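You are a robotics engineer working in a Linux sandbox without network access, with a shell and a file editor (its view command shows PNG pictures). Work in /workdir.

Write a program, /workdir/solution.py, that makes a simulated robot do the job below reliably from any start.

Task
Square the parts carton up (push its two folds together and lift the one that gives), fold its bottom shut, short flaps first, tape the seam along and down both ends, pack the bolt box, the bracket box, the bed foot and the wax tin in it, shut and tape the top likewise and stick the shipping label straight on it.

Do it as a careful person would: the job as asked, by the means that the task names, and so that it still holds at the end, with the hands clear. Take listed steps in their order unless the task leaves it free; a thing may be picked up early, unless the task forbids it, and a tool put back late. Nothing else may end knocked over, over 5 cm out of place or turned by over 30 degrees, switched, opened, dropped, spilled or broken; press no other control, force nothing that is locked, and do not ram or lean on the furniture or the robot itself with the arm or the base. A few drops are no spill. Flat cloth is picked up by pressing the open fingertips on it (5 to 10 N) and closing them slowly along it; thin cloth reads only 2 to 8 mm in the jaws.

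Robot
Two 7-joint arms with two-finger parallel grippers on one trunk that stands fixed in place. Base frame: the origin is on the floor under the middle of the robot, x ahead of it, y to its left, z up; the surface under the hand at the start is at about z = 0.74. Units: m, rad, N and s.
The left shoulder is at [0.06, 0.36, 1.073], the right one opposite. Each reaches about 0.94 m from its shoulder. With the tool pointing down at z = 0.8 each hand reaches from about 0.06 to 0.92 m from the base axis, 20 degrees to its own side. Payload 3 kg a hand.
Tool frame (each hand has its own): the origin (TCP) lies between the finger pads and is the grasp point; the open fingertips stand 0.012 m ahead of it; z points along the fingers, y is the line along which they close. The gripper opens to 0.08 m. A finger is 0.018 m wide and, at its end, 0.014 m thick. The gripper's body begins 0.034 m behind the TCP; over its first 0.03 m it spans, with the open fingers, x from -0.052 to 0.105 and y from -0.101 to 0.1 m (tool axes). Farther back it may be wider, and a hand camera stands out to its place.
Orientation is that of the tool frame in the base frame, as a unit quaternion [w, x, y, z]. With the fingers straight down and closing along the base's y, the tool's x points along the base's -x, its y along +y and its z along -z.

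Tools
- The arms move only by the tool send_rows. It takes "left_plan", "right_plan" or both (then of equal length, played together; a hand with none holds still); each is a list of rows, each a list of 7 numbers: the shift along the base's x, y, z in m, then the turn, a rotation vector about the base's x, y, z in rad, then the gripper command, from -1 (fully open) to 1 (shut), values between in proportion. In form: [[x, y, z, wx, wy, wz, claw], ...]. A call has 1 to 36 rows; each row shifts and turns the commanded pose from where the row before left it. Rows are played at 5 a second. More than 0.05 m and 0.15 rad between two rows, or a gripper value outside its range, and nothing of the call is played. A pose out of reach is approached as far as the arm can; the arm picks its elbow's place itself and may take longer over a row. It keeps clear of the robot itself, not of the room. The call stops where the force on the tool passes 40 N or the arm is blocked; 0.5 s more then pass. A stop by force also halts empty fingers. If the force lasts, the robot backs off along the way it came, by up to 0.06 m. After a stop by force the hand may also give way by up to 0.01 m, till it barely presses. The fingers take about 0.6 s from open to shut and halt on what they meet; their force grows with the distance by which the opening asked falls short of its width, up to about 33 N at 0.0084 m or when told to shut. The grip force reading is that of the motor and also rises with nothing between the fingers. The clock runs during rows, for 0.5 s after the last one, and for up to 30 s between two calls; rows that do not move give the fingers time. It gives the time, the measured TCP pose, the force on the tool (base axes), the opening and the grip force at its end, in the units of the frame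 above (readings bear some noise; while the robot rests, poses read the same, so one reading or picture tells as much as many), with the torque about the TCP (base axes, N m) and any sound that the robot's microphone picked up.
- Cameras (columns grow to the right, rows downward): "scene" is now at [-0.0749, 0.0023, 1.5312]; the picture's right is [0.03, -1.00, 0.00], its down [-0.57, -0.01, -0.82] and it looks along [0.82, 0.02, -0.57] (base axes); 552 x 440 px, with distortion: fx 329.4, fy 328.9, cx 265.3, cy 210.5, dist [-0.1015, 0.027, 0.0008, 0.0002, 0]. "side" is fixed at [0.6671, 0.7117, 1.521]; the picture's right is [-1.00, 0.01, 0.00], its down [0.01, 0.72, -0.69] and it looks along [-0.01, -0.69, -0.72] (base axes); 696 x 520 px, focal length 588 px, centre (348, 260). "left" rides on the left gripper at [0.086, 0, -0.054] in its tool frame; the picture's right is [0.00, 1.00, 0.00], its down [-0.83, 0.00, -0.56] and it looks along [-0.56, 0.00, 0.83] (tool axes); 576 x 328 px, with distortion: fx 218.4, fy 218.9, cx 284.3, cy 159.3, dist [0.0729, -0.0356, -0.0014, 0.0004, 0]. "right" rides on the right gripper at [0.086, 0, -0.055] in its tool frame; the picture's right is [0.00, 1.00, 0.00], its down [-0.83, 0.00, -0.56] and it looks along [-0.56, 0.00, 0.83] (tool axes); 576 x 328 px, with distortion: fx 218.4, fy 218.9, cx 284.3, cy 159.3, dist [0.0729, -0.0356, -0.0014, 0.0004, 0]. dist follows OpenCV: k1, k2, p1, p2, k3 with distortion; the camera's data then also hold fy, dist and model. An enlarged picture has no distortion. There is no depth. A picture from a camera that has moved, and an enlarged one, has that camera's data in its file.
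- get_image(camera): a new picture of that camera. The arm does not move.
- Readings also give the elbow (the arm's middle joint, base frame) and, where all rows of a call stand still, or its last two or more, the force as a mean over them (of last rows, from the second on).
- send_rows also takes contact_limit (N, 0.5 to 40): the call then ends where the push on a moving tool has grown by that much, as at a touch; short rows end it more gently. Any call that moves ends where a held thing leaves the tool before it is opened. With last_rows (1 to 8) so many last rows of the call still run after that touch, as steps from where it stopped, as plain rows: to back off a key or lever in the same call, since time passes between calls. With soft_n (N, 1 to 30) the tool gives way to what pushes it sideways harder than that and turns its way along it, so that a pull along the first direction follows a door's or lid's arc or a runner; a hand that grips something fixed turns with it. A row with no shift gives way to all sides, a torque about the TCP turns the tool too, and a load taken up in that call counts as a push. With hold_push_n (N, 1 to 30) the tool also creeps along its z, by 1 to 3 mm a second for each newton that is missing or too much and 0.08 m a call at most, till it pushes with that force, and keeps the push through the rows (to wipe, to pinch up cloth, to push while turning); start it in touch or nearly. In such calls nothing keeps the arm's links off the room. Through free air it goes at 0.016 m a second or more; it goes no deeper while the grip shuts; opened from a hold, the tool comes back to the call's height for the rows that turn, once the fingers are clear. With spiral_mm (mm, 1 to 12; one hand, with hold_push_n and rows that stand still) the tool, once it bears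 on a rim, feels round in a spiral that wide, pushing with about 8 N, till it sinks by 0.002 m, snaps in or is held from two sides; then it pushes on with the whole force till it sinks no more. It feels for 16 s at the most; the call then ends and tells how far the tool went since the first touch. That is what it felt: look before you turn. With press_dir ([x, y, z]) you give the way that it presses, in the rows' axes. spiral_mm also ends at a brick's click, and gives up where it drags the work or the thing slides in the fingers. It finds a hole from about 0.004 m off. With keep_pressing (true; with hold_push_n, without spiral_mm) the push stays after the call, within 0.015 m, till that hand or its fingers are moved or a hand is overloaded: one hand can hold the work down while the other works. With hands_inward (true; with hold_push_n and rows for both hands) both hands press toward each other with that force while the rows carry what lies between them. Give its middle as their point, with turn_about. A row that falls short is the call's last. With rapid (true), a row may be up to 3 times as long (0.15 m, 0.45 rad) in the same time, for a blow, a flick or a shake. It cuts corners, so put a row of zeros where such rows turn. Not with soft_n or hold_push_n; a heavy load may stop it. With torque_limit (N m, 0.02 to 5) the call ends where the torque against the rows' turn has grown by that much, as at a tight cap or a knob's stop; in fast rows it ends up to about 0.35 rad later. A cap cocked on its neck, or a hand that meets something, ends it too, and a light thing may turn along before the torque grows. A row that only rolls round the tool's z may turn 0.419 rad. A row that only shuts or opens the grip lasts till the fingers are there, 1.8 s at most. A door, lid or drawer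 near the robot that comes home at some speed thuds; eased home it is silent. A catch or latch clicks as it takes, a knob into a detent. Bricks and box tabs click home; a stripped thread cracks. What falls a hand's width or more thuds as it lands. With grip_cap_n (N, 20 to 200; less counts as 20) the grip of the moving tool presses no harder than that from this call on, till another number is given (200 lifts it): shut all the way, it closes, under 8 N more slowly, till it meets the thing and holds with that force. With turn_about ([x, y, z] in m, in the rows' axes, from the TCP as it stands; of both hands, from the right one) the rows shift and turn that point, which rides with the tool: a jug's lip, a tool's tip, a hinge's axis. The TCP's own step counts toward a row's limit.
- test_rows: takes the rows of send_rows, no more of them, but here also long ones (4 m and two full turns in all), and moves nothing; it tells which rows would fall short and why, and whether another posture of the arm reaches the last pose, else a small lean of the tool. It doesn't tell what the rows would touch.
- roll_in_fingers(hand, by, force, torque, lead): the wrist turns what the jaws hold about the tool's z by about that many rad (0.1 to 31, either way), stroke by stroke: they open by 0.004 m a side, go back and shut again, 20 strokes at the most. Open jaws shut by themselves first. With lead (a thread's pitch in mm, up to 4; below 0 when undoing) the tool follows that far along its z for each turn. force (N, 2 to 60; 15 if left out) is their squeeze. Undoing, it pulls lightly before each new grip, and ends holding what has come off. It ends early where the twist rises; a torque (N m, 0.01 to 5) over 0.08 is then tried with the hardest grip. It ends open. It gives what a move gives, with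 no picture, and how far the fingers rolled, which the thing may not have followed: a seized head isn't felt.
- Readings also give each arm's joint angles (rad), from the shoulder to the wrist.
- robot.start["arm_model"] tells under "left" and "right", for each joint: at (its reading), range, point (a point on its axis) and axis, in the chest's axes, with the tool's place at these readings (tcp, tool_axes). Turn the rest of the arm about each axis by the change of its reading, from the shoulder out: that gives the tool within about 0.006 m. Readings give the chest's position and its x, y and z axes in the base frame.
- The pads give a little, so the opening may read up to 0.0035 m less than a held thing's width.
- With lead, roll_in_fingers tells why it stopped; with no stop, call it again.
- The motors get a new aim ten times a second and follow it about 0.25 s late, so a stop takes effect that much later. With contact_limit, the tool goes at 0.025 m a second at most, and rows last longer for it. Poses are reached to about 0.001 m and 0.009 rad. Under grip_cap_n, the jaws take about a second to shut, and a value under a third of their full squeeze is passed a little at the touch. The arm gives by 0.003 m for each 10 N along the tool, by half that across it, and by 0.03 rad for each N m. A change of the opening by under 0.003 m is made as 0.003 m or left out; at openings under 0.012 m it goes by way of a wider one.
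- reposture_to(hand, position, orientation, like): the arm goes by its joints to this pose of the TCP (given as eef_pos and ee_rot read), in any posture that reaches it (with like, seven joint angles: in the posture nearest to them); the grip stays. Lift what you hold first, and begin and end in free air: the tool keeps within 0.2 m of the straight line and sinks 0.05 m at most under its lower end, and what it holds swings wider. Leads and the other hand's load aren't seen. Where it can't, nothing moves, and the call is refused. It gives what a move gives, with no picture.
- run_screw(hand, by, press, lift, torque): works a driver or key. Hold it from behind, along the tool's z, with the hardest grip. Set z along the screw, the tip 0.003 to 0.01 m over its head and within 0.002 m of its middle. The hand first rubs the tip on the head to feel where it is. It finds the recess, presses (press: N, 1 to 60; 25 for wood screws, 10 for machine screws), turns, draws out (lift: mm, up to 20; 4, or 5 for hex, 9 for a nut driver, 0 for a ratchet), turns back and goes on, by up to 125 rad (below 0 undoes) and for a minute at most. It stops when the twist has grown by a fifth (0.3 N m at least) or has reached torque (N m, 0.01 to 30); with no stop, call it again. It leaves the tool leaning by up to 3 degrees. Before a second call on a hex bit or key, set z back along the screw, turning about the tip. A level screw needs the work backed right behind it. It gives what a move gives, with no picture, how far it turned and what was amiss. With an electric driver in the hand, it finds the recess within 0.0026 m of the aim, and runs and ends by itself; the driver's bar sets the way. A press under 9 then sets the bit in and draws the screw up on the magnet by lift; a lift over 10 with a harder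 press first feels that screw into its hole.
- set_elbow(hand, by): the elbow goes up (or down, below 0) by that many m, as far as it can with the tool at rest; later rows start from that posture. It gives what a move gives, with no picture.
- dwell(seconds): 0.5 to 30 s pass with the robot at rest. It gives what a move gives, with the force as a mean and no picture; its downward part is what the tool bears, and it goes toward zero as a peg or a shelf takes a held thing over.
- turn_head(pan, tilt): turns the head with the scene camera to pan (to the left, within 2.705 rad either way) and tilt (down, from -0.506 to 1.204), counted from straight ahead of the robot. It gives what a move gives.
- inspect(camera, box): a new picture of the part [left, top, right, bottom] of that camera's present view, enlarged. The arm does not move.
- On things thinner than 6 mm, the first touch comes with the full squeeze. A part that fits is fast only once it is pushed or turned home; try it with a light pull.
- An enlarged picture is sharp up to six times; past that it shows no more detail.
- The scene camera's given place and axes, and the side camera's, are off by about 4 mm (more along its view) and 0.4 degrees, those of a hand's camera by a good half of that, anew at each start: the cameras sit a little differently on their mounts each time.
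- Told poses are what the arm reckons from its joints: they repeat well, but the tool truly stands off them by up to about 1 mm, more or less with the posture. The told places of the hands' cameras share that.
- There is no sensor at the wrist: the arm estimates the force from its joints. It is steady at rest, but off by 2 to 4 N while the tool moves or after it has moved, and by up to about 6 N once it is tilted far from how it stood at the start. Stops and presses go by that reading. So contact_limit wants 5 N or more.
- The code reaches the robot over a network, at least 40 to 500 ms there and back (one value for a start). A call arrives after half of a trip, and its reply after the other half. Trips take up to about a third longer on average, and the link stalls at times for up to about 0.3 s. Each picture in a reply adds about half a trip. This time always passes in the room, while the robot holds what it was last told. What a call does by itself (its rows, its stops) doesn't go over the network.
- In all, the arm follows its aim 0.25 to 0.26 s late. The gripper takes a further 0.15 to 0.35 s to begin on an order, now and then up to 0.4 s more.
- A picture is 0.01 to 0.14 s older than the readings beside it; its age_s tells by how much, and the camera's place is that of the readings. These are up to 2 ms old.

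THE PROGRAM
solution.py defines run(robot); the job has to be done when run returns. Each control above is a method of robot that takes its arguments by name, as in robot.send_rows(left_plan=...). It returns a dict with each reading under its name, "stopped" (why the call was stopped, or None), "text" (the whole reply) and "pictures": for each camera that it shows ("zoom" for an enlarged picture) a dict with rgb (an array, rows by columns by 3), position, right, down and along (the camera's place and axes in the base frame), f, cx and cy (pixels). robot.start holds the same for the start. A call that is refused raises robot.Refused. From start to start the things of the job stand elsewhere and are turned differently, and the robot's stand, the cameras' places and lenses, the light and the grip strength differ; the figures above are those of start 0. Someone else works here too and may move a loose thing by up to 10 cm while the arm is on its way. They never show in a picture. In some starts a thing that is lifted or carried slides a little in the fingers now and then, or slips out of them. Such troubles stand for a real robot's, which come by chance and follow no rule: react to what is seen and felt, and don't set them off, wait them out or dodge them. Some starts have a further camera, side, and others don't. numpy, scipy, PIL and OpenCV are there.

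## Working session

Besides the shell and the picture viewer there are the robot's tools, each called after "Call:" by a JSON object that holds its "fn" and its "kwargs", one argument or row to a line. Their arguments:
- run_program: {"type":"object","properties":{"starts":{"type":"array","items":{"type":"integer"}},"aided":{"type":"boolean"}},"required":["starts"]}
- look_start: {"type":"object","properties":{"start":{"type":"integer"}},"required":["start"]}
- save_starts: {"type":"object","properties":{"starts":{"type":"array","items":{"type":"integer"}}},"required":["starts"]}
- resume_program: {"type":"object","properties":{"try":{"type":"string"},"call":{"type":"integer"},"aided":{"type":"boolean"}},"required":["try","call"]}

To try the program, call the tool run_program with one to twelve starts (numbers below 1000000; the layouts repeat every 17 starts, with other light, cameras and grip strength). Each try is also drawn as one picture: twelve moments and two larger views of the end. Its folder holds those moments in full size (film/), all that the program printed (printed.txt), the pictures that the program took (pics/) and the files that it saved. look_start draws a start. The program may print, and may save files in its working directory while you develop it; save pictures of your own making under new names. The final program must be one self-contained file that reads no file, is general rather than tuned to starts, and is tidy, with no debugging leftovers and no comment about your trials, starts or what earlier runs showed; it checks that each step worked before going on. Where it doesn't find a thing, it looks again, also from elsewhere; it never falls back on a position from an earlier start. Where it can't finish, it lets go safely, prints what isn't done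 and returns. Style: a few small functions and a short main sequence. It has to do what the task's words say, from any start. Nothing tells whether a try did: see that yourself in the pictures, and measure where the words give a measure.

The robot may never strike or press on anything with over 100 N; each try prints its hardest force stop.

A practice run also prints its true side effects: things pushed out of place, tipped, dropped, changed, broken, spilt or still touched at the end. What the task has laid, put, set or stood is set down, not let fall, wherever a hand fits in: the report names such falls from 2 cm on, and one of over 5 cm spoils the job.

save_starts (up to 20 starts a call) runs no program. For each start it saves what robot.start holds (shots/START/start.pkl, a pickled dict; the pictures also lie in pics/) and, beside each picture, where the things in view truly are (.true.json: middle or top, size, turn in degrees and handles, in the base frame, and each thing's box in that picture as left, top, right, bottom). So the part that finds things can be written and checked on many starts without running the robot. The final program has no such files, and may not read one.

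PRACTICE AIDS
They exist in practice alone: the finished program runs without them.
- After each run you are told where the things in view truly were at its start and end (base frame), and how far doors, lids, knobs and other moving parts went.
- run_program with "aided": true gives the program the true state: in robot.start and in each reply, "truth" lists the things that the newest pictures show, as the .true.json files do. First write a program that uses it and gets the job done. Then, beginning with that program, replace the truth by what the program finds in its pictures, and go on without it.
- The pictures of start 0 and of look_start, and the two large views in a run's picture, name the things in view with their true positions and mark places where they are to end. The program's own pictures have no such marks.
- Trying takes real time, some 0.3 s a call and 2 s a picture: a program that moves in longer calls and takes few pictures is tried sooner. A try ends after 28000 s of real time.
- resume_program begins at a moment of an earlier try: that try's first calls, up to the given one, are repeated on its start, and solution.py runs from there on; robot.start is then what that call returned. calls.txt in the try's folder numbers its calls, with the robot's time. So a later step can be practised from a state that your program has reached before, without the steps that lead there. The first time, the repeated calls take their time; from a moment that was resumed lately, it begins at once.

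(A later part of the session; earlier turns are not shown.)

```bash
cd /workdir/dev && cat src/30_carton.py src/40_tape.py
```

```text
# ---------------------------------------------------------------- squaring and turning the carton

def slide_flat(rig, flat, goal):
    """Drags the flat carton to `goal` under a fingertip of each hand."""
    def finger(side, share, height):
        return at(flat.toward(goal, share).point(side * 0.13, 0.03, TABLE + height), tool(0, -10), gap=SHUT)

    rig.travel(**{hand: finger(side, 0, 0.04) for hand, side in SIDE.items()})
    rig.both(lambda side: finger(side, 0, 0.0055), speed=0.012)
    rig.both(lambda side: [finger(side, share, 0.0055) for share in (0.33, 0.67, 1)], speed=0.02)
    rig.both(lambda side: finger(side, 1, 0.05))


def rising_fold(flat, angle, inward=0.0, up=0.0):
    """A point just under the right fold, when the short walls have risen to `angle`."""
    return flat.point(-FLAT_L + 0.15 * (1 - cos(angle)) + inward, 0,
                      TABLE + 0.002 + 0.15 * max(sin(angle) - 0.04, 0) + up)


def break_open(rig, flat):
    """Pushes the folds together and lifts the right one till the flat carton has given."""
    def finger(side, angle, squeeze, up=0.0):
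        point = rising_fold(flat, angle, squeeze, up) if side < 0 else flat.point(FLAT_L - squeeze, 0, TABLE + 0.002 + up)
        return at(point, tool(flat.yaw - 90), (0, -side * 0.014, 0.012), SHUT)

    rig.travel(**{hand: finger(side, 0, -0.014, 0.025) for hand, side in SIDE.items()})
    rig.both(lambda side: [finger(side, *step) for step in
                           ((0, -0.014), (0, 0.008), (5, 0.008), (5, 0.015), (9, 0.015), (15, 0.011), (22, 0.006), (30, 0.003))],
             speed=0.005)
    if (rig.pose("left").p - rig.aim["left"].p)[1] > 0.006:
        rig.both(lambda side: [finger(side, 0, 0.005), finger(side, 0, -0.01)], speed=0.008)
        raise Snag("the folds did not give")
    rig.both(lambda side: [finger(side, *step) for step in
                           ((34, 0.002), (20, -0.002), (8, -0.004), (8, -0.02), (8, -0.02, 0.06))], speed=0.015)


def square_up(rig, flat):
    """Lifts the right fold against the left hand and bends the creases past square."""
    def backstop(outward, height=0.002):
        return at(flat.point(FLAT_L + outward, 0, TABLE + height), tool(flat.yaw - 180),
                  (-0.009, 0, 0.012), gap=0.05)

    def hook(angle, inward=0.0, up=0.0, lean=13):
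        """The outer finger at the rising fold, the inner one over the panel that it carries."""
        return at(rising_fold(flat, angle, inward, up), tool(flat.yaw - 90, 0, lean), (0, -0.04, 0.012), OPEN)

    rig.travel(0.86, left=backstop(0.014, 0.03), right=hook(6, -0.014, 0.03))
    rig.move(left=backstop(0.014), right=hook(6, -0.014), speed=0.006)
    squeeze = {6: 0.007, 14: 0.006, 22: 0.005, 30: 0.003}
    rig.move(left=[backstop(-s) for s in squeeze.values()],
             right=[hook(angle, s) for angle, s in squeeze.items()], speed=0.007)
    angles = range(40, 91, 10)
    # From half way on, the rising wall leans on the left hand's body, which makes room.
    rig.move(left=[backstop(max(-0.002, 0.043 - 0.054 * cos(a) / sin(a))) for a in angles],
             right=[hook(a) for a in angles], speed=0.014)
    rig.move(right=hook(90, 0, 0.003, lean=1), speed=0.004)
    rig.move(left=[backstop(0.06, 0.03), backstop(0.16, 0.25)])
    rig.move(right=[hook(a, 0, 0.004, lean=0) for a in range(100, 141, 10)], speed=0.014)
    rig.robot.dwell(seconds=CREASE_TIME)
    rig.move(right=[hook(a, 0, 0.017, lean=0) for a in range(140, 99, -10)] + [hook(90, 0, 0.06, lean=0)], speed=0.02)


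def stand_up(rig, tube, spot):
    """Takes the lying tube by its upper flap and stands it on its far end."""
    def held(share, lift, back=0.0, gap=None):
        place, roll = tube.toward(spot.facing(90), share), 90 * share
        middle = place.point(z=TABLE + (WALL / 2 + FLAP) * sin(roll) + 0.0785 * cos(roll) + lift)
        grasp = [-0.112 - back, HALF_W * sin(tube.skew), HALF_W]
        return Pose(middle + spin(Z, place.yaw - 90) @ spin(Y, roll) @ grasp,
                    tool(place.yaw - 180, 0, 90 - roll), gap)

    rig.reposture("left", held(0, 0.06, 0.08), [0.99, 0.4, -0.13, 2.48, -2.25, 1.36, 1.4])
    rig.move(left=[held(0, 0, 0.05, 0.052), held(0, 0)], speed=0.025)
    pinch_card(rig)
    rig.move(left=[held(share, 0.045) for share in (0, 0.25, 0.5, 0.75, 1)], speed=0.025, turn=0.11)
    rig.move(left=held(1, 0), speed=0.012)
    rig.grip("left", 0.05)
    rig.move(left=held(1, 0, 0.06))


def pinch_card(rig):
    rig.grip("left", SHUT)
    if not 0.5 * CARD < rig.gap("left") < 2 * CARD:
        raise Snag("missed the flap")


def shift_by_flap(rig, carton, spot):
    """Brings the open carton to the work spot by its left long flap."""
    def held(share, lift=0.0, back=0.0, gap=None):
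        place, reach = carton.toward(spot, share), FLAP - 0.016 + back
        return Pose(place.point(0, HALF_W - reach * sin(carton.long_flaps), carton.rim + reach * cos(carton.long_flaps) + lift),
                    tool(place.yaw, 0, np.clip(carton.long_flaps, -20, 20)), gap)

    rig.travel(1.06, left=held(0, back=0.05, gap=0.06))
    rig.move(left=held(0), speed=0.02)
    pinch_card(rig)
    rig.move(left=[held(share, 0.005) for share in (0, 0.25, 0.5, 0.75, 1)] + [held(1)], speed=0.03)
    rig.grip("left", 0.05)
    rig.move(left=held(1, back=0.05))


def turn_over(rig, carton, spot):
    """Clamps the carton between both hands and turns it end over end onto its taped bottom."""
    def clamp(side, z, share=0.0, angle=0, off=-0.004):
        place = carton.toward(Place(0.665, spot.y, 0), share)
        frame = spin(Z, place.yaw) @ spin(Y, angle)
        lean = (50 if angle < 90 else 25) * cos(angle)
        reach = HALF_W + CARD / 2 + 0.012 * cos(lean) + 0.009 * abs(sin(lean)) + off
        return Pose(place.point(z=z + 0.012 * abs(sin(lean))) + frame @ [-0.04, side * reach, 0],
                    frame @ tool(-90 * side, lean - 90), OPEN)

    grasp = UPSIDE_DOWN - 0.058
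    rest = UPRIGHT + UPSIDE_DOWN - WALL - grasp
    rig.travel(0.96, **{hand: clamp(side, grasp + 0.03, off=0.016) for hand, side in SIDE.items()})
    rig.both(lambda side: [clamp(side, grasp, off=0.012), clamp(side, grasp)], speed=0.008)
    rig.both(lambda side: [clamp(side, grasp + 0.02, share) for share in (0, 0.25, 0.5, 0.75, 1)]
             + [clamp(side, 0.925, 1, angle) for angle in range(0, 151, 15)]
             + [clamp(side, 0.89, 1, 165), clamp(side, rest + 0.025, 1, 180)], speed=0.025, turn=0.11)
    rig.both(lambda side: [clamp(side, rest, 1, 180), clamp(side, rest, 1, 180, 0.015)], speed=0.008)
    rig.both(lambda side: clamp(side, rest + 0.1, 1, 180, 0.06))


# ---------------------------------------------------------------- the flaps

def on_short_flap(carton, side, inward, height):
    """The inner fingertip, `inward` of the short flap's crease and `height` over it."""
    lean = np.interp(inward, (-0.09, -0.03, 0.02), (16, 11, 0))
    return at(carton.point(-side * (HALF_L - inward), 0, carton.rim - CARD + height),
              tool(carton.yaw + 90 - 15 * side, -lean), (0, -side * 0.047, 0.012), OPEN)


def on_long_flap(carton, side, inward, height):
    """Both fingertips, `inward` of the long flap's crease and `height` over it."""
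    lean = np.interp(inward, (-0.09, -0.02), (0, 22))
    return at(carton.point(0, side * (HALF_W - inward), carton.rim + height),
              tool(carton.yaw - 90 * side, -lean), gap=OPEN)


def bend_flaps(rig, finger, carton, path, way_out):
    """Takes both hands, mirrored, through (inward, height) points and lets the creases set."""
    rig.travel(**{hand: finger(carton, side, *path[0]) for hand, side in SIDE.items()})
    rig.both(lambda side: [finger(carton, side, *point) for point in path[1:]], speed=0.016)
    rig.robot.dwell(seconds=CREASE_TIME)
    rig.both(lambda side: [finger(carton, side, *point) for point in way_out], speed=0.025)


def behind_flap(angle):
    """Points that take a fingertip down outside a flap at `angle`, and raise a spread flap."""
    outside, top = FLAP * sin(min(angle, 0)) - 0.03, FLAP * cos(min(angle, 0))
    return ([(outside, top + 0.03), (outside, top - 0.032)]
            + [(0.06 * sin(a) - 0.009, 0.06 * cos(a) - 0.004) for a in range(-45, 0, 15) if a > angle])


def fold_short_flaps(rig, carton):
    """Bends the short flaps well past level, so that they stay down."""
    bend_flaps(rig, on_short_flap, carton,
               behind_flap(carton.short_flaps)
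               + [(-0.009, 0.06), (0.021, 0.053), (0.04, 0.029), (0.045, 0.002), (0.049, -0.017),
                  (0.037, -0.033), (0.027, -0.038), (0.02, -0.038)],
               [(0.037, -0.036), (0.042, 0.03)])


def fold_long_flaps(rig, carton):
    """Bends the long flaps down to level; they spring back half way."""
    bend_flaps(rig, on_long_flap, carton,
               behind_flap(carton.long_flaps)
               + [(-0.008, 0.063), (0.014, 0.061), (0.028, 0.052), (0.038, 0.039), (0.042, 0.026),
                  (0.042, 0.014), (0.04, 0.002)],
               [(0.036, 0.03), (0.02, 0.08)])


def spread_long_flaps(rig, carton):
    bend_flaps(rig, on_long_flap, carton,
               [(0.03, 0.11), (0.03, 0.055)]
               + [(0.055 * sin(a) + 0.008 * cos(a), 0.055 * cos(a) + 0.004) for a in range(0, -101, -20)],
               [(-0.045, 0.05), (-0.045, 0.09)])


def spread_short_flaps(rig, carton):
    bend_flaps(rig, on_short_flap, carton,
               [(0.025, 0.11), (0.025, 0.055)]
               + [(0.055 * sin(a) + 0.008 * cos(a), 0.055 * cos(a)) for a in range(0, -61, -20)],
               [(-0.03, 0.05), (-0.02, 0.09)])


# ---------------------------------------------------------------- the tape gun

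ROLLER = 0.012                           # its radius


def on_gun(gun, pitch, up=0.0, back=0.0, gap=None):
    """The right hand on the handle of the lying gun."""
    return at(gun.point(-0.036, -0.018, TABLE + 0.029 + up), tool(gun.yaw + 180, pitch), (0, 0, back), gap)


def roller_at(carton, along, z, tilt, across=0.0):
    """The right hand with the gun's roller there and its handle tilted toward the robot."""
    frame = spin(Z, carton.yaw) @ spin(Y, -tilt)
    return Pose(carton.point(along, across, z) + frame @ [0.0325, 0, 0.178], frame @ tool(90, -63))


GUN_READY = roller_at(Place(0.76, -0.24, -25), 0, 0.88, 15)
ELBOW_OUT = {"left": [-0.85, 0.6, 1.4, 2.0, -0.7, 0.95, 0.0],
             "right": [-1.0, 1.1, 1.3, 1.9, -1.4, 0.85, -2.4]}


def take_gun(rig, gun):
    rig.reposture("right", on_gun(gun, 23, up=0.2), ELBOW_OUT["right"])
    rig.move(right=on_gun(gun, 23, back=0.06, gap=OPEN))
    rig.move(right=on_gun(gun, 23), speed=0.015)
    rig.grip("right", SHUT)
    if not 0.016 < rig.gap("right") < 0.028:
        raise Snag("missed the gun's handle")
    rig.move(right=on_gun(gun, 23, up=0.04), speed=0.02)
    rig.move(right=[on_gun(gun, 23, up=0.2), GUN_READY])


def put_gun_back(rig, gun):
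    rig.move(right=[on_gun(gun, 27, up=0.2), on_gun(gun, 27, up=0.03)])
    rig.move(right=on_gun(gun, 27), speed=0.008)
    rig.grip("right", 0.06)
    rig.move(right=[on_gun(gun, 27, back=0.07), on_gun(gun, 27, up=0.2)], speed=0.03)


def lay_tape(rig, carton):
    """Runs a strip up the far end, along the seam and down the near end, and cuts it.

    The left hand holds the flaps shut ahead of the roller, then steadies the carton from the side.
    The right elbow is kept out to the side, so that the wrist never has to bend backward.
    """
    def roller(along, height, tilt, across=0.0):
        return roller_at(carton, along, carton.rim + height, tilt, across)

    def on_both_flaps(height, across=0.0):
        return at(carton.point(-0.075, across, carton.rim + height), tool(carton.yaw, -12), gap=0.062)

    def on_edge(height, outward=0.0, lean=60):
        return at(carton.point(-0.06, HALF_W - 0.018 + outward, carton.rim + height),
                  tool(carton.yaw + 105, lean), (-0.009, 0, 0.012), gap=0.05)

    edge, down, elbow = HALF_L + CARD / 2, -0.058, carton.rim + 0.2
    wall = edge + ROLLER - 0.007
    rig.reposture("left", on_both_flaps(0.15), ELBOW_OUT["left"])
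    rig.move(left=on_both_flaps(0.07))
    rig.move(left=on_both_flaps(0.008), speed=0.014)
    rig.press("left", on_both_flaps(0.006), 0.011)
    rig.move(right=roller(wall + 0.04, 0.03, -45))
    rig.lower_elbow("right", elbow)
    rig.move(right=roller(wall + 0.02, down, -50))
    rig.move(right=[roller(wall, down, -50), roller(wall, -0.002, -50)], speed=0.007)
    for step in (edge + 0.006, 0.011, -34), (edge + 0.001, 0.017, -19), (edge - 0.006, 0.017, -3):
        rig.move(right=roller(*step), speed=0.007, turn=0.1)
        rig.lower_elbow("right", elbow)
    top = ROLLER - rig.press("right", roller(edge - 0.006, ROLLER, -3), 0.0055)
    rig.move(right=roller(0.04, top, -3), speed=0.01)

    rig.move(left=[on_both_flaps(0.04), on_both_flaps(0.05, 0.13), on_edge(0.04, 0.05, 40), on_edge(0.02)])
    rig.lower_elbow("left", carton.rim + 0.25)
    rig.press("left", on_edge(0.003), 0.011)
    rig.move(right=roller(0.004 - edge, top, -3), speed=0.012)
    rig.move(right=[roller(-edge - 0.012, ROLLER, -3), roller(-edge - 0.02, ROLLER, 15), roller(-edge - 0.02, 0, 70),
                    roller(-wall, -0.004, 70), roller(-wall, down, 70)], speed=0.007)
    rig.move(right=[roller(-wall, down, 45), roller(-wall - 0.002, down, 25)], turn=0.08)
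    rig.move(right=roller(-wall - 0.035, down, 25), speed=0.01)

    rig.move(left=on_edge(0.05, 0.04), speed=0.02)
    rig.move(right=[roller(-wall - 0.04, 0.05, 20), roller(-0.1, 0.05, 10, -0.1)])
    rig.lower_elbow("right", 1.17)
    rig.move(right=GUN_READY)
```

```bash
cd /workdir/dev && cat src/50_pack.py src/60_label.py src/90_dev.py; cat mk; ls
```

```text
# ---------------------------------------------------------------- planning grasps

def balls(xs, ys, zs, radius):
    return [(x, y, z, radius) for x in xs for y in ys for z in zs]


# The hand as balls in the tool frame: body, camera, plug, last link and, at the end, the fingers.
HAND = np.array(balls((-0.018, 0, 0.018), np.linspace(-0.089, 0.089, 11), (-0.046, -0.07, -0.093), 0.012)
                + balls((0.079, 0.095), (-0.006, 0.006), (-0.059, -0.072), 0.011)
                + balls((-0.041,), (-0.03, 0, 0.03), (-0.053, -0.07), 0.012)
                + balls((0,), (0,), (-0.15, -0.18, -0.21), 0.052)
                + balls((0,), (-0.045, 0.045), (0.002, -0.012, -0.027), 0.01))
OPEN_CARTON = [Part(0.31, 0.155, 0.172), Part(0.225, 0.28, 0.152)]
FLOOR = TABLE + CARD
STOWAGE = {"bolt box": (0.031, FLOOR), "bracket box": (0.033, FLOOR + 0.032),   # across the carton, and on what
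           "bed foot": (-0.045, FLOOR), "wax tin": (-0.044, FLOOR + 0.036)}

Grasp = namedtuple("Grasp", "hand pick put room")


def hand_points(pose):
    return pose.p + HAND[:, :3] @ pose.R.T


def wrist(hand, pose):
    """Where the wrist's centre comes to lie, and how much reach the arm has left there."""
    shoulder = np.array([0.06, 0.36 * SIDE[hand], 1.073])
    joint = pose.p - 0.207 * pose.R[:, 2]
    toward = pose.R[:, :2] @ pose.R[:, :2].T @ (shoulder - joint)
    centre = joint + 0.088 * toward / np.linalg.norm(toward)
    azimuth = np.degrees(np.arctan2(*(joint - shoulder)[1::-1]))
    twist = abs(SIDE[hand] * (wrist_yaw(hand, pose.R) - azimuth) + 45)
    return centre, min(0.715 - np.linalg.norm(centre - shoulder), (161 - twist) * 0.002)


def distances(points, obstacles):
    """Each point's distance from the nearest of the obstacles, which are (place, parts) pairs."""
    gaps = []
    for place, parts in obstacles:
        for part in parts:
            d = np.abs((points - place.point(part.along, part.across)) @ spin(Z, place.yaw))
            if part.round:
                d[:, 0], d[:, 1] = np.hypot(d[:, 0], d[:, 1]), 0
            gaps.append(np.linalg.norm(np.maximum(d - [part.length / 2, part.width / 2, part.height], 0), axis=1))
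    return np.min(gaps, axis=0)


def room_at(hand, pose, obstacles):
    """The least margin that the arm has in this pose: in its reach, over the table and among the obstacles."""
    centre, reach = wrist(hand, pose)
    if reach < 0:
        return reach
    points, radii = np.vstack([centre, hand_points(pose)]), np.r_[0.07, HAND[:, 3]]
    return min(reach, (points[:, 2] - radii - TABLE)[:-6].min(), (distances(points, obstacles) - radii).min())


def room_inside(hand, pose, carton):
    """The same between the carton's long walls and their spread flaps."""
    _, across, up = ((hand_points(pose) - carton.point(z=carton.rim)) @ spin(Z, carton.yaw)).T
    inward = HALF_W - CARD / 2 - np.abs(across)
    over_flap = inward * cos(carton.long_flaps) - up * sin(carton.long_flaps)
    return min(wrist(hand, pose)[1], (np.maximum(inward, over_flap) - HAND[:, 3]).min())


def on_item(item, point, yaw, lean, offset=0.0, roll=0):
    """The hand high up on an item that stands on `point`."""
    part = item.parts[0]
    height = max(part.height - (0.008 if part.round or roll else 0.003),
                 0.004 + 0.012 * cos(lean) + 0.009 * abs(sin(lean)) + 0.048 * abs(sin(roll)))
    return Pose(point + spin(Z, yaw) @ [offset, 0, height], tool(yaw, 0, roll) @ spin(Y, lean))


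def best_of(options):
    """Of (grasp, cost) pairs, the grasp with the most room that reaches least toward the back of the table."""
    def merit(option):
        (hand, pick, put, room), cost = option
        outermost = (hand_points(pick)[:, 0] + HAND[:, 3]).max()
        turning = abs(wrist_yaw(hand, pick.R) - wrist_yaw(hand, put.R))
        return min(room, 0.012) + 0.1 * min(room, 0.04) - 0.15 * max(outermost - 0.95, 0) - 5e-6 * turning - cost

    return max(options, key=merit)[0]


def plan_packing(item, place, carton, obstacles):
    """Chooses the hand, its heading and its lean for taking the item straight into the carton.

    The hand only fits in with its fingers closing along the carton, so the items make two stacks at its middle.
    """
    part, (across, rest) = item.parts[0], STOWAGE[item.name]
    headings, offsets = (range(0, 360, 15), [0]) if part.round else ([place.yaw, place.yaw + 180], [0, -0.012, 0.012])
    options = []
    for hand, lean, offset, tilt in product(SIDE, range(-20, 41, 5), offsets, (0, -10, 10)):
        point = carton.point(0, across, rest + 0.006 + abs(sin(tilt)) * part.length / 2)
        put = max((on_item(item, point, carton.yaw + turn, lean, offset) for turn in (90, -90)),
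                  key=lambda pose: room_inside(hand, pose, carton))
        inside = room_inside(hand, put, carton)
        for yaw in headings:
            pick = on_item(item, place.point(), yaw, lean + tilt, offset)
            room = inside if inside < 0 else min(inside, room_at(hand, pick, [*obstacles, (carton, OPEN_CARTON)]))
            options.append((Grasp(hand, pick, put, room), 0.08 * abs(offset) + 0.0005 * abs(tilt)))
    return best_of(options)


def plan_fetching(item, place, carton, obstacles, free_places):
    """For an item that cannot be packed from where it stands: a move to a place from which it can."""
    headings, offset = (range(0, 360, 10), 0.005) if item.parts[0].round else (place.yaw + np.r_[0, 180], 0.02)
    options = []
    for hand, yaw, askew, lean, shift, roll in product(SIDE, headings, [0] if item.parts[0].round else [0, -15, 15],
                                                       range(-35, 56, 5), (0, -offset, offset), (0, -16, 16)):
        pick = on_item(item, place.point(), yaw + askew, lean, shift, roll)
        options.append((Grasp(hand, pick, pick, room_at(hand, pick, obstacles)),
                        0.0002 * abs(roll) + 0.0001 * abs(askew) + 0.00002 * abs(lean) + 0.05 * abs(shift)))
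    hand, pick, _, room = best_of(options)
    nearest_first = sorted(free_places, key=lambda free: np.linalg.norm(free.point() - place.point()))
    for free, turn in product(nearest_first if room > 0 else [], (0, 45, -45, 90, -90)):
        goal = replace(free, yaw=place.yaw + turn)
        put = Pose(goal.point() + spin(Z, turn) @ (pick.p - place.point()) + 0.003 * Z, spin(Z, turn) @ pick.R)
        if room_at(hand, put, obstacles) > 0.012 and plan_packing(item, goal, carton, obstacles).room > 0.008:
            return Grasp(hand, pick, put, room)
    raise Snag(f"no room for a hand at the {item.name}")


# ---------------------------------------------------------------- packing

def carry(rig, item, grasp, clear):
    """Takes the item from just under the hand and sets it down, passing over things at the height `clear`."""
    hand, pick, put, _ = grasp
    width = item.parts[0].width
    rig.move(speed=0.015, **{hand: pick})
    rig.grip(hand, SHUT)
    if not -0.005 < rig.gap(hand) - width < 0.012:
        raise Snag(f"missed the {item.name}")
    rig.move(speed=0.015, **{hand: shifted(pick, 0.03 * Z)})
    rig.travel(clear, **{hand: shifted(put, 0.08 * Z)})
    rig.move(speed=0.012, **{hand: put})
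    rig.grip(hand, width + 0.02)
    rig.move(speed=0.02, **{hand: shifted(put, 0.08 * Z)})


# ---------------------------------------------------------------- the label

LABEL_ACROSS = -0.038                    # beside the seam, on the near flap
LABEL_POSTURE = [-0.9, 1.1, 1.2, 1.9, -1.9, 0.7, -0.3]


def on_label(label, back=0.0, up=0.0, gap=None):
    """The left hand at the end of the label that overhangs its feeder."""
    return at(label.point(0, -0.0515, TABLE + 0.077 + up), tool(label.yaw, 0, 52), (0, 0, back), gap)


def take_label(rig, label):
    rig.move(left=on_label(label), speed=0.012)
    rig.grip("left", SHUT)
    rig.move(left=[on_label(label, up=0.05), on_label(label, 0.015, 0.11)], speed=0.008)


def over_carton(carton, along, height):
    """The left hand holding the label steeply, to lay it down toward the far end."""
    return Pose(carton.point(along, LABEL_ACROSS, carton.rim + CARD + height), tool(carton.yaw - 90, 0, 28))


def rub_down(rig, carton, points, stay=False):
    """Presses the right fingertips on (along, across) points of the label."""
    def finger(along, across, height):
        return at(carton.point(along, LABEL_ACROSS + across, carton.rim + CARD + height),
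                  tool(carton.yaw + 90, -60), (0.009, 0, 0.012), SHUT)

    for point in points:
        rig.move(right=finger(*point, 0.012), speed=0.025)
        rig.press("right", finger(*point, 0), 0.006)
        if not (stay and point == points[-1]):
            rig.move(right=finger(*point, 0.012), speed=0.015)


def stick_label(rig, carton):
    """Lays the label on; the right hand holds it down while it is peeled off the left finger."""
    beside = at(carton.point(0.035, LABEL_ACROSS - 0.08, carton.rim + 0.04), tool(carton.yaw + 90, -60), gap=SHUT)
    rig.travel(0.99, left=over_carton(carton, 0, 0.125), right=beside)
    rig.move(left=[over_carton(carton, -0.008, 0.07), over_carton(carton, -0.026, 0.048),
                   over_carton(carton, -0.0335, 0.033)], speed=0.007)
    rub_down(rig, carton, [(0.035, -0.018), (0.004, -0.018)], stay=True)
    rig.grip("left", 0.015)
    rig.move(left=[over_carton(carton, -0.06, 0.045), over_carton(carton, -0.09, 0.07)], speed=0.007)
    rig.move(left=over_carton(carton, -0.14, 0.17), right=shifted(rig.aim["right"], 0.018 * Z))
    rub_down(rig, carton, [(-0.025, 0), (-0.042, 0), (0, 0.01), (0.04, 0.01)])
    rig.move(right=beside)


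# ================================================================ development harness
import pickle, time, sys, os
np.set_printoptions(precision=3, suppress=True, linewidth=200)
_LOG = open('log.txt', 'w')
def log(*a): print(*a, file=_LOG, flush=True)
VERBOSE = True; PEEK = True
_move = Rig.move
def _logged(self, *a, **k):
    try:
        _move(self, *a, **k)
    except Snag as e:
        log('   SNAG', sys._getframe(1).f_code.co_name, sys._getframe(1).f_lineno, str(e)[:160]); raise
    finally:
        if VERBOSE:
            f = sys._getframe(1)
            while f.f_code.co_name in ('both', 'travel', 'grip', 'press', '<lambda>'): f = f.f_back
            o = '%5.1f %s%s' % (self.state['t'], f.f_code.co_name[:12], '' if sys._getframe(1) is f else '/' + sys._getframe(1).f_code.co_name[:2])
            show = False
            for h in SIDE:
                if h in k:
                    F = np.array(self.state[h + '_wrist_force']); e = (self.pose(h).p - self.aim[h].p) * 1e3
                    r = Rotation.from_matrix(self.pose(h).R @ self.aim[h].R.T).magnitude()
                    if np.abs(F).max() > 5 or np.abs(e).max() > 2.5 or r > 0.04 or sys._getframe(1).f_code.co_name == 'grip':
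                        show = True
                        o += ' %s F%d,%d,%d e%.0f,%.0f,%.0f g%.1f' % (h[0], *F.round(), *e, self.gap(h) * 1e3) + (' r%.2f' % r if r > 0.04 else '')
            snd = [l for l in self.state['text'].split('\n') if 'sound' in l or 'short' in l]
            if show or snd: log(o, *[x[:100] for x in snd])
Rig.move = _logged
_rep = Rig.reposture
def _rep2(self, h, *a):
    t = self.state['t']; q = self.state[h + '_joint angles']; _rep(self, h, *a); log('   repost', h, np.round(q, 1), '%.1fs' % (self.state['t'] - t))
Rig.reposture = _rep2
_N = [0]
def truth(rig, tag, cams=('left', 'right')):
    T = {}; P = {}
    for c in cams:
        try: r = rig.robot.get_image(camera=c)
        except rig.robot.Refused: continue
        t = r.get('truth') or []
        for x in (t.get('things', []) if isinstance(t, dict) else t): T[x['name']] = x
        P[c] = r['pictures'][c]
    _N[0] += 1
    pickle.dump((P, T, {h: (*rig.pose(h)[:2], rig.gap(h)) for h in SIDE}), open('L%02d_%s.pkl' % (_N[0], tag), 'wb'))
    for c in P: cv2.imwrite('L%02d_%s_%s.jpg' % (_N[0], tag, c), P[c]['rgb'][:, :, ::-1])
    return T
def brief(T, show=('carton',)):
    o = []
    for k in sorted(T):
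        x = T[k]
        if not any(w in k for w in show): continue
        kk = k.replace('parts carton', '').replace(' flap', '').replace(' bottom', 'B').replace(' top', 'T').replace(' wall', 'W').replace('left', 'l').replace('right', 'r').replace('front', 'f').replace('back', 'b').strip()
        if 'now' in x: o.append('%s=%.0f' % (kk, x['now']))
        elif 'centre' in x: o.append('%s:%s y%.0f t%.0f' % (kk, ','.join('%.3f' % v for v in x['centre']), x['yaw'], x['tilt']))
    return ' '.join(o)
def true_flat(T):
    f = T['parts carton']; p = Place(*f['centre'][:2], f['yaw']).facing(90)
    return Place(*p.point(-0.075)[:2], p.yaw)
def true_carton(T, lying=False):
    f = T['parts carton']; c = np.array(f['centre'])
    a = next((v['now'] if ('left' in k or 'right' in k) else 180 - v['now'] for k, v in T.items() if k.endswith('wall')), 88)
    if lying:
        p = Place(*c[:2], f['yaw']).facing(90)
        return Carton(*p.point(-HALF_W * cos(a))[:2], p.yaw, skew=a - 90)
    n = spin(Z, f['yaw']) @ Y
    n = n * np.sign(n @ (np.mean([v.get('centre', v.get('top')) for k, v in T.items() if k.startswith('parts carton ') and 'front' not in k], 0) - c))
    down = c[2] > 0.83; u = np.cross(n, Z) * (1 if down else -1)
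    m = c + HALF_W * (n * sin(a) + u * cos(a)); w = 'bottom' if down else 'top'
    def mean(*names):
        v = [T['parts carton %s %s flap' % (k, w)]['now'] for k in names if 'parts carton %s %s flap' % (k, w) in T]
        return float(np.mean(v)) if v else 90.
    return Carton(m[0], m[1], f['yaw'], UPSIDE_DOWN if down else UPRIGHT, mean('front', 'back'), mean('left', 'right'), a - 90)
def true_place(T, name): return Place(*T[name]['centre'][:2], T[name]['yaw'])
def fmt(p): return ' '.join('%s=%.3f' % (k[:5], v) if abs(v) < 1 and k in ('x', 'y', 'rim') else '%s=%.0f' % (k[:5], v) for k, v in vars(p).items())
def tlook(rig, tag, hands=tuple(SIDE), lying=False, show=('carton',)):
    rig.home(hands)
    T = truth(rig, tag, (*hands, 'scene', 'side'))
    log('%5.1f LOOK' % rig.state['t'], tag, brief(T, show))
    return T
def project(P, pts):
    d = np.asarray(pts, float) - P['position']
    z = d @ P['along']; x = d @ P['right'] / z; y = d @ P['down'] / z
    if P.get('dist') is not None:
        k1, k2, p1, p2, k3 = P['dist']; r2 = x * x + y * y; s = 1 + k1 * r2 + k2 * r2 * r2 + k3 * r2 ** 3
        x, y = x * s + 2 * p1 * x * y + p2 * (r2 + 2 * x * x), y * s + p1 * (r2 + 2 * y * y) + 2 * p2 * x * y
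    return np.stack([P['cx'] + P['f'] * x, P['cy'] + P.get('fy', P['f']) * y], -1)
_CAM = {}
def zoom(rig, tag, p, size=0.35, cam='scene'):
    if cam not in _CAM or cam in SIDE: _CAM[cam] = rig.robot.get_image(camera=cam)['pictures'][cam]
    P = _CAM[cam]; u, v = project(P, p); r = P['f'] * size / 2 / ((np.array(p) - P['position']) @ P['along']); H, W = P['rgb'].shape[:2]
    R = rig.robot.inspect(camera=cam, box=[int(max(0, u - r)), int(max(0, v - r * .8)), int(min(W, u + r)), int(min(H, v + r * .8))])
    t = R.get('truth') or []; T = {x['name']: x for x in (t.get('things', []) if isinstance(t, dict) else t)}
    _N[0] += 1; cv2.imwrite('Z%02d_%s.jpg' % (_N[0], tag), R['pictures']['zoom']['rgb'][:, :, ::-1]); pickle.dump((R['pictures']['zoom'], T), open('Z%02d_%s.pkl' % (_N[0], tag), 'wb'))
    return T
def begin(robot):
    _dw = robot.dwell
    def dwell(seconds):
        r = _dw(seconds=seconds)
        if PEEK: log('      held', brief(truth(rig, 'held', ('scene',))))
        return r
    if 'left_eef_pos' not in robot.start: robot.start = robot.dwell(seconds=0.5)
    robot.dwell = dwell
    rig = Rig(robot)
    for h in SIDE:
        g = rig.gap(h); rig.aim[h] = rig.aim[h]._replace(gap=SHUT if rig.state[h + '_grasp_force'] > 10 else min(g, OPEN))
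    return rig
def run(robot):
    try: main(robot)
    except Exception as e:
        import traceback; tb = traceback.extract_tb(e.__traceback__)
        log('EXC', repr(e)[:200], [(f.name, f.lineno) for f in tb][1:])
#!/bin/bash
cd /workdir/dev; cat src/[1-8]*.py src/90_dev.py "$@" > ../solution.py; python3 -m py_compile ../solution.py
base.py
e1.py
e10.py
e11.py
e12.py
e2.py
e3.py
e4.py
e5.py
e6.py
e7.py
e8.py
e9.py
kin.py
layouts.py
lg
links.py
mk
mock.py
mont.py
rect.py
src
swivel.py
t1.py
t2.py
t3.py
t4.py
t5.py
```

```bash
cd /workdir/dev && cat t5.py lg layouts.py mock.py; cat /tmp/w/m8.py; cat links.py | head -80
```

```text
def main(robot):
    rig = begin(robot)
    rig.travel(left=at([0.72, 0.47, 0.83], tool(0, -35), gap=OPEN), right=at([0.73, -0.47, 0.83], tool(0, -35), gap=OPEN))
    T = truth(rig, 'near')
    zoom(rig, 'foot', [0.792, 0.47, 0.758], 0.12, 'left'); zoom(rig, 'tin', [0.799, -0.483, 0.752], 0.12, 'right')
    for k in ('bed foot', 'wax tin', 'bracket box'): log(T.get(k))
#!/bin/bash
date +%T; cat $(ls -d /workdir/runs/*/|tail -1)log.txt | sed 's/  */ /g; s/\[ /[/g; s/ \]/]/g' | cut -c1-${1:-200}
import json,glob,numpy as np,cv2
def things(n):
    T={}
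    for f in glob.glob(f'/workdir/shots/{n}/pics/*.true.json'):
        t=json.load(open(f))
        for x in (t['things'] if isinstance(t,dict) else t): T[x['name']]=x
    return T
if __name__=='__main__':
    S=300; tiles=[]
    for n in range(17):
        T=things(n); im=np.full((170,390,3),255,np.uint8)
        P=lambda x,y:(int((0.65-y)*S),int((1.05-x)*S))
        for x in np.arange(0.5,1.01,0.1): cv2.line(im,P(x,1),P(x,-1),(225,225,225))
        for y in np.arange(-0.6,0.61,0.1): cv2.line(im,P(0,y),P(2,y),(225,225,225) if abs(y)>0.01 else (150,150,150))
        cv2.line(im,P(0.545,1),P(0.545,-1),(0,150,0))
        for k,col in (('parts carton',(40,110,170)),('bolt box',(255,0,0)),('bracket box',(0,160,0)),('bed foot',(0,60,120)),('wax tin',(0,0,255)),('shipping label',(120,120,120)),('label feeder',(0,0,0)),('red tape gun',(0,120,255))):
            if k not in T: continue
            t=T[k]; c=np.array(t['centre'][:2]); a=np.radians(t['yaw']); u=np.array([np.cos(a),np.sin(a)]); v=np.array([-u[1],u[0]]); L,W=t['size'][:2]
            if k=='parts carton': c=c+0.075*u; L,W=0.37,0.254
            pts=[(-L/2,-W/2),(L/2,-W/2),(L/2,W/2),(-L/2,W/2)]
            if k in('bed foot','wax tin'): pts=[(0.026*np.cos(b),0.026*np.sin(b)) for b in np.arange(0,6.28,0.5)]
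            if k=='red tape gun': pts=[(-.153,-.028),(.142,-.0625),(.154,-.05),(.07,.05),(.02,.062),(-.02,0.02),(-.023,-.008),(-.153,-.008)]
            cv2.polylines(im,[np.array([P(*(c+p*u+q*v)) for p,q in pts])],True,col,1,cv2.LINE_AA)
        cv2.putText(im,str(n),(3,15),0,0.5,(0,0,0)); im[-1]=0; im[:,-1]=0; tiles.append(im)
    tiles+=[np.full_like(tiles[0],255)]*3
    cv2.imwrite('/tmp/m.png',np.vstack([np.hstack(tiles[i:i+4]) for i in range(0,20,4)]))
import numpy as np, sys, os
sys.path.insert(0,'/workdir/dev'); os.chdir('/tmp/w')
import kin, links, swivel, warnings; warnings.simplefilter('ignore')
from scipy.spatial.transform import Rotation as Rot
class Mock:
    class Refused(Exception): pass
    def __init__(s,quiet=False):
        s.arm=kin.load(0); s.t=0; s.q={}; s.c={}; s.g={'left':.08,'right':.08}; s.worst=0; s.quiet=quiet; s.card=0.0035; s.gun=False; s.boxes=[]; s.margin=0.015; s.margin2=0.04; s.near=(9,)
        for h,y in(('left',0.31),('right',-0.23)):
            s.c[h]=(np.array([0.58,y,1.1]),np.diag([-1.,1,-1])); s.q[h],_=s.arm[h].ik(*s.c[h],np.array([0,0,0,2.1,0,1,0.]))
        s.start=s.read()
    def read(s):
        d={'t':s.t,'stopped':None,'text':''}
        for h in s.q:
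            p,R=s.c[h]; x,y,z,w=Rot.from_matrix(R).as_quat()
            d.update({h+'_eef_pos':list(p),h+'_ee_rot':[w,x,y,z],h+'_finger_gap':max(s.g[h],s.card),h+'_joint angles':list(s.q[h]),h+'_wrist_force':[0,0,0],h+'_grasp_force':0,h+'_elbow':list(s.arm[h].fk(s.q[h])[2][3])})
        return d
    def parts(s):
        o={h:links.spheres(s.q[h],sd,-sd) for h,sd in(('left',1),('right',-1))}
        if s.gun:
            p,R=s.c['right']; fr=R@s.gunR.T; r=p-fr@[0.0325,0,0.178]
            o['right']+=[(r+fr@[0.0325,0,z],0.016,'handle') for z in np.arange(0.16,0.29,0.015)]+[(r+fr@[0.0595+0.026*np.cos(b),0,0.107+0.026*np.sin(b)],0.03,'roll') for b in np.arange(0,6.2,0.78)]
        return o
    def send_rows(s,**k):
        f=sys._getframe(1)
        while f.f_code.co_name in('move','_logged','both','travel','grip','press','<lambda>'): f=f.f_back
        hs=[h for h in s.q if h+'_plan' in k]; n=len(k[hs[0]+'_plan']); st={h:[0,9,0,0] for h in hs}; near=(9,); near2=(9,)
        for i in range(n):
            for h in hs:
                r=k[h+'_plan'][i]
                assert np.linalg.norm(r[:3])<=0.05 and np.linalg.norm(r[3:6])<=0.15 and -1<=r[6]<=1
                p,R=s.c[h]; s.c[h]=(p+r[:3],Rot.from_rotvec(r[3:6]).as_matrix()@R); s.g[h]=(1-r[6])*0.04
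                q,e=s.arm[h].ik(*s.c[h],s.q[h]); t=st[h]; t[3]=max(t[3],abs(q-s.q[h]).max()); s.q[h]=q; t[0]=max(t[0],e)
                if s.arm[h].slack(q).min()<t[1]: t[1]=s.arm[h].slack(q).min(); t[2]=s.arm[h].slack(q).argmin()+1
            o=s.parts(); near2=min(near2,links.gap(o['left'],o['right']))
            for h in hs:
                for name,c,Rb,half in s.boxes:
                    for p,r,w in o[h]:
                        near=min(near,(np.linalg.norm(np.maximum(abs((p-c)@Rb)-half,0))-r,h+' '+w,name))
        for h in hs:
            t=st[h]; s.worst=max(s.worst,t[0])
            if not s.quiet and (t[0]>0.001 or t[1]<0.05 or t[3]>0.45): print('  %s:%d %s err %.3f slack %.2f j%d jump %.2f'%(f.f_code.co_name,f.f_lineno,h,*t),s.q[h].round(1))
        s.near=min(s.near,near)
        if not s.quiet and near[0]<s.margin: print('  %s:%d near %.3f %s-%s'%(f.f_code.co_name,f.f_lineno,*near))
        if not s.quiet and near2[0]<s.margin2: print('  %s:%d arms %.3f %s-%s'%(f.f_code.co_name,f.f_lineno,*near2))
        s.t+=n*0.2+0.75; return s.read()
    def set_elbow(s,hand,by):
        arm=s.arm[hand]; q=s.q[hand].copy(); goal=arm.fk(q)[2][3][2]+by; out=1 if hand=='left' else -1; first=True
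        for _ in range(200):
            p,R,P,X=arm.fk(q); J=np.vstack([np.cross(X,p-P).T,X.T]); n=np.linalg.svd(J)[2][-1]
            dE=np.cross(X[:3],P[3]-P[:3]).T@n[:3]
            if dE[2]*by<0: n=-n
            if (P[3][2]-goal)*by>=0: break
            q2=q+0.02*n
            if arm.slack(q2).min()<0.035: break
            q,_=arm.ik(*s.c[hand],q2)
        s.q[hand]=q; s.t+=1.5; return s.read()
    def dwell(s,seconds): s.t+=seconds; return s.read()
    def reposture_to(s,hand,position,orientation,like):
        w,x,y,z=orientation; s.c[hand]=(np.array(position),Rot.from_quat([x,y,z,w]).as_matrix())
        s.q[hand],e=s.arm[hand].ik(*s.c[hand],np.array(like,float)); s.t+=4
        if not s.quiet: print('  repost',hand,'%.3f'%e)
        return s.read()
def load():
    ns={}; src=''.join(open('/workdir/dev/src/'+f).read() for f in sorted(os.listdir('/workdir/dev/src')) if f[0] in '12345678')
    exec(compile(src,'sol','exec'),ns)
    def press(self,hand,pose,give): self.move(speed=0.008,**{hand:ns['shifted'](pose,-give*ns['Z'])}); return give
    ns['Rig'].press=press; Mock.gunR=ns['tool'](90,-63)
    return ns
import sys; sys.path.insert(0,'/workdir/dev')
import mock,layouts,time; globals().update(mock.load())
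np.set_printoptions(precision=2,suppress=True,linewidth=200)
def carton_boxes(c):
    R=spin(Z,c.yaw); o=[]
    for s in(1,-1):
        o.append(('wall',c.point(0,s*HALF_W,0.792),R,np.array([HALF_L,.002,.052]))); o.append(('end',c.point(s*HALF_L,0,0.792),R,np.array([.002,HALF_W,.052])))
        Rl=R@spin(X,s*c.long_flaps); o.append(('long',c.point(0,s*HALF_W,c.rim)+Rl[:,2]*FLAP/2,Rl,np.array([HALF_L,.002,FLAP/2])))
        Rs=R@spin(Y,-s*c.short_flaps); o.append(('short',c.point(s*HALF_L,0,c.rim)+Rs[:,2]*FLAP/2,Rs,np.array([.002,HALF_W,FLAP/2])))
    return o
def world(n):
    T=layouts.things(n); T.setdefault('red tape gun',dict(centre=[0.764,-0.371 if n==11 else -0.271],yaw=10))
    return {t.name:(Place(*T[t.name]['centre'][:2],T[t.name]['yaw']),t.parts) for t in (BOLT_BOX,BRACKET_BOX,BED_FOOT,WAX_TIN,GUN,FEEDER)}
def boxes(W): return [(k,pl.point(q.along,q.across,TABLE+q.height/2),spin(Z,pl.yaw),np.array([q.length,q.width,q.height])/2) for k,(pl,ps) in W.items() for q in ps]+[('table',np.array([0.85,0,0.7]),np.eye(3),np.array([.31,.7,.04]))]
def show(g):
    lean=np.degrees(np.arcsin(g.pick.R[2,0])); l2=np.degrees(np.arcsin(g.put.R[2,0])); roll=np.degrees(np.arcsin(g.pick.R[2,1]))
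    return '%s y%d>%d d%d>%d%s r%d x%.2f'%(g.hand[0],wrist_yaw(g.hand,g.pick.R),wrist_yaw(g.hand,g.put.R),round(lean),round(l2),' roll%d'%roll if abs(roll)>1 else '',1e3*g.room,(g.pick.p[0]+HAND[:,:3]@g.pick.R[0]+HAND[:,3]).max())
def sim(it,g,B,clear):
    m=mock.Mock(); rig=Rig(m); m.card=it.parts[0].width; m.margin=0.0; m.margin2=0.02; m.boxes=B
    rig.travel(clear,**{g.hand:shifted(g.pick,0.04*Z,OPEN)}); carry(rig,it,g,clear); m.quiet=True; rig.home([g.hand])
if __name__=='__main__':
  for n in range(17):
    W=world(n); c=Carton(0.675,max(0.04,W[GUN.name][0].y+0.245),-45,UPRIGHT,-54,-33); o='%2d'%n
    flat=(Place(0.615,np.clip(W[GUN.name][0].y+0.28,-0.055,0.11),90),[Part(0.37,0.254,0.0125)])
    for it in (BOLT_BOX,BRACKET_BOX,BED_FOOT,WAX_TIN):
        p=W.pop(it.name)[0]; obs=list(W.values())
        if plan_packing(it,p,c,obs).room<0.005:
            free=[Place(x,y) for x in np.arange(0.62,0.83,0.04) for y in np.arange(-0.5,0.51,0.04) if distances(np.array([[x,y,TABLE]]),obs+[flat,(c,OPEN_CARTON)])[0]>0.085]
            t=time.time(); f=plan_fetching(it,p,c,obs+[flat],free); sim(it,f,boxes(W),0.88)
            R=f.put.R@f.pick.R.T; q=f.put.p-R@(f.pick.p-p.point()); p=Place(q[0],q[1],p.yaw+np.degrees(np.arctan2(R[1,0],R[0,0])))
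            o+=' FETCH '+show(f)+str(q[:2])+'%.0fs'%(time.time()-t)
        W[it.name]=(p,it.parts)
    for it in (BOLT_BOX,BRACKET_BOX,BED_FOOT,WAX_TIN):
        p=W.pop(it.name)[0]; obs=list(W.values())
        g=plan_packing(it,p,c,obs); o+=' | '+show(g); sim(it,g,carton_boxes(c)+boxes(W),0.96)
    print(o)
import numpy as np
from swivel import Rz,Ry
def frames(q,side):
    q=np.array(q)*([1,1,1,1,1,1,1] if side<0 else [-1,1,-1,1,-1,1,-1])
    S=np.array([0.06,0.36*side,1.073]); R3=Rz(q[0])@Ry(q[1])@Rz(q[2]); E=S+R3@[.0825,0,.316]; R4=R3@Ry(q[3]); W=E+R4@[-.0825,0,.384]
    R5=R4@Rz(q[4]); R6=R5@Ry(q[5]); F=W+R6@[-.088,0,0]; R7=R6@Rz(q[6]); T=F+0.207*R7[:,2]
    return dict(S=S,R3=R3,E=E,R4=R4,W=W,R5=R5,R6=R6,F=F,R7=R7,T=T)
def spheres(q,side,g=1,hand=True):
    f=frames(q,side); o=[]
    for s in (0.4,0.7): o.append((f['S']+f['R3']@[0,0,.316*s],0.065,'upper'))
    for y in(-.05,.05): o.append((f['E']+f['R4']@[0,y,0],0.068,'elbow'))
    for z in(-.3,-.26,-.22): o.append((f['W']+f['R5']@[0,0,z],0.06,'fore'))
    for y,z,r in((.035,-.17,.05),(.07,-.13,.035),(.085,-.09,.035),(.088,-.05,.04),(.08,0,.052),(.03,0,.055)): o.append((f['W']+f['R5']@[0,g*y,z],r,'neck'))
    o.append((f['W']+f['R6']@[0,-g*.005,0],0.052,'l6'))
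    for z in(-.035,0,.04,.08): o.append((f['F']+f['R6']@[0,0,z],0.05,'l7'))
    if hand:
        for y in np.linspace(-.075,.075,5):
            for z in(-.06,-.08): o.append((f['T']+f['R7']@[0,y,z],0.03,'hand'))
        o.append((f['T']+f['R7']@[.087,0,-.065],0.024,'cam')); o.append((f['T']+f['R7']@[-.036,0,-.06],0.02,'box'))
    return o
def gap(a,b):
    A=np.array([s[0] for s in a]);B=np.array([s[0] for s in b]); d=np.linalg.norm(A[:,None]-B,axis=2)-np.array([s[1] for s in a])[:,None]-np.array([s[1] for s in b])
    i,j=np.unravel_index(d.argmin(),d.shape); return d[i,j],a[i][2],b[j][2]
```

View /workdir/start0/pics/000_side.png

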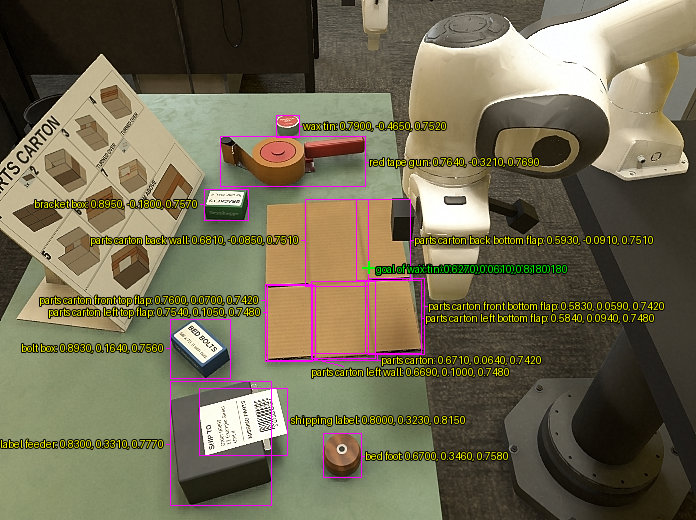

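```bash
cd /workdir/dev && python3 layouts.py
```

```text
(no output)
```

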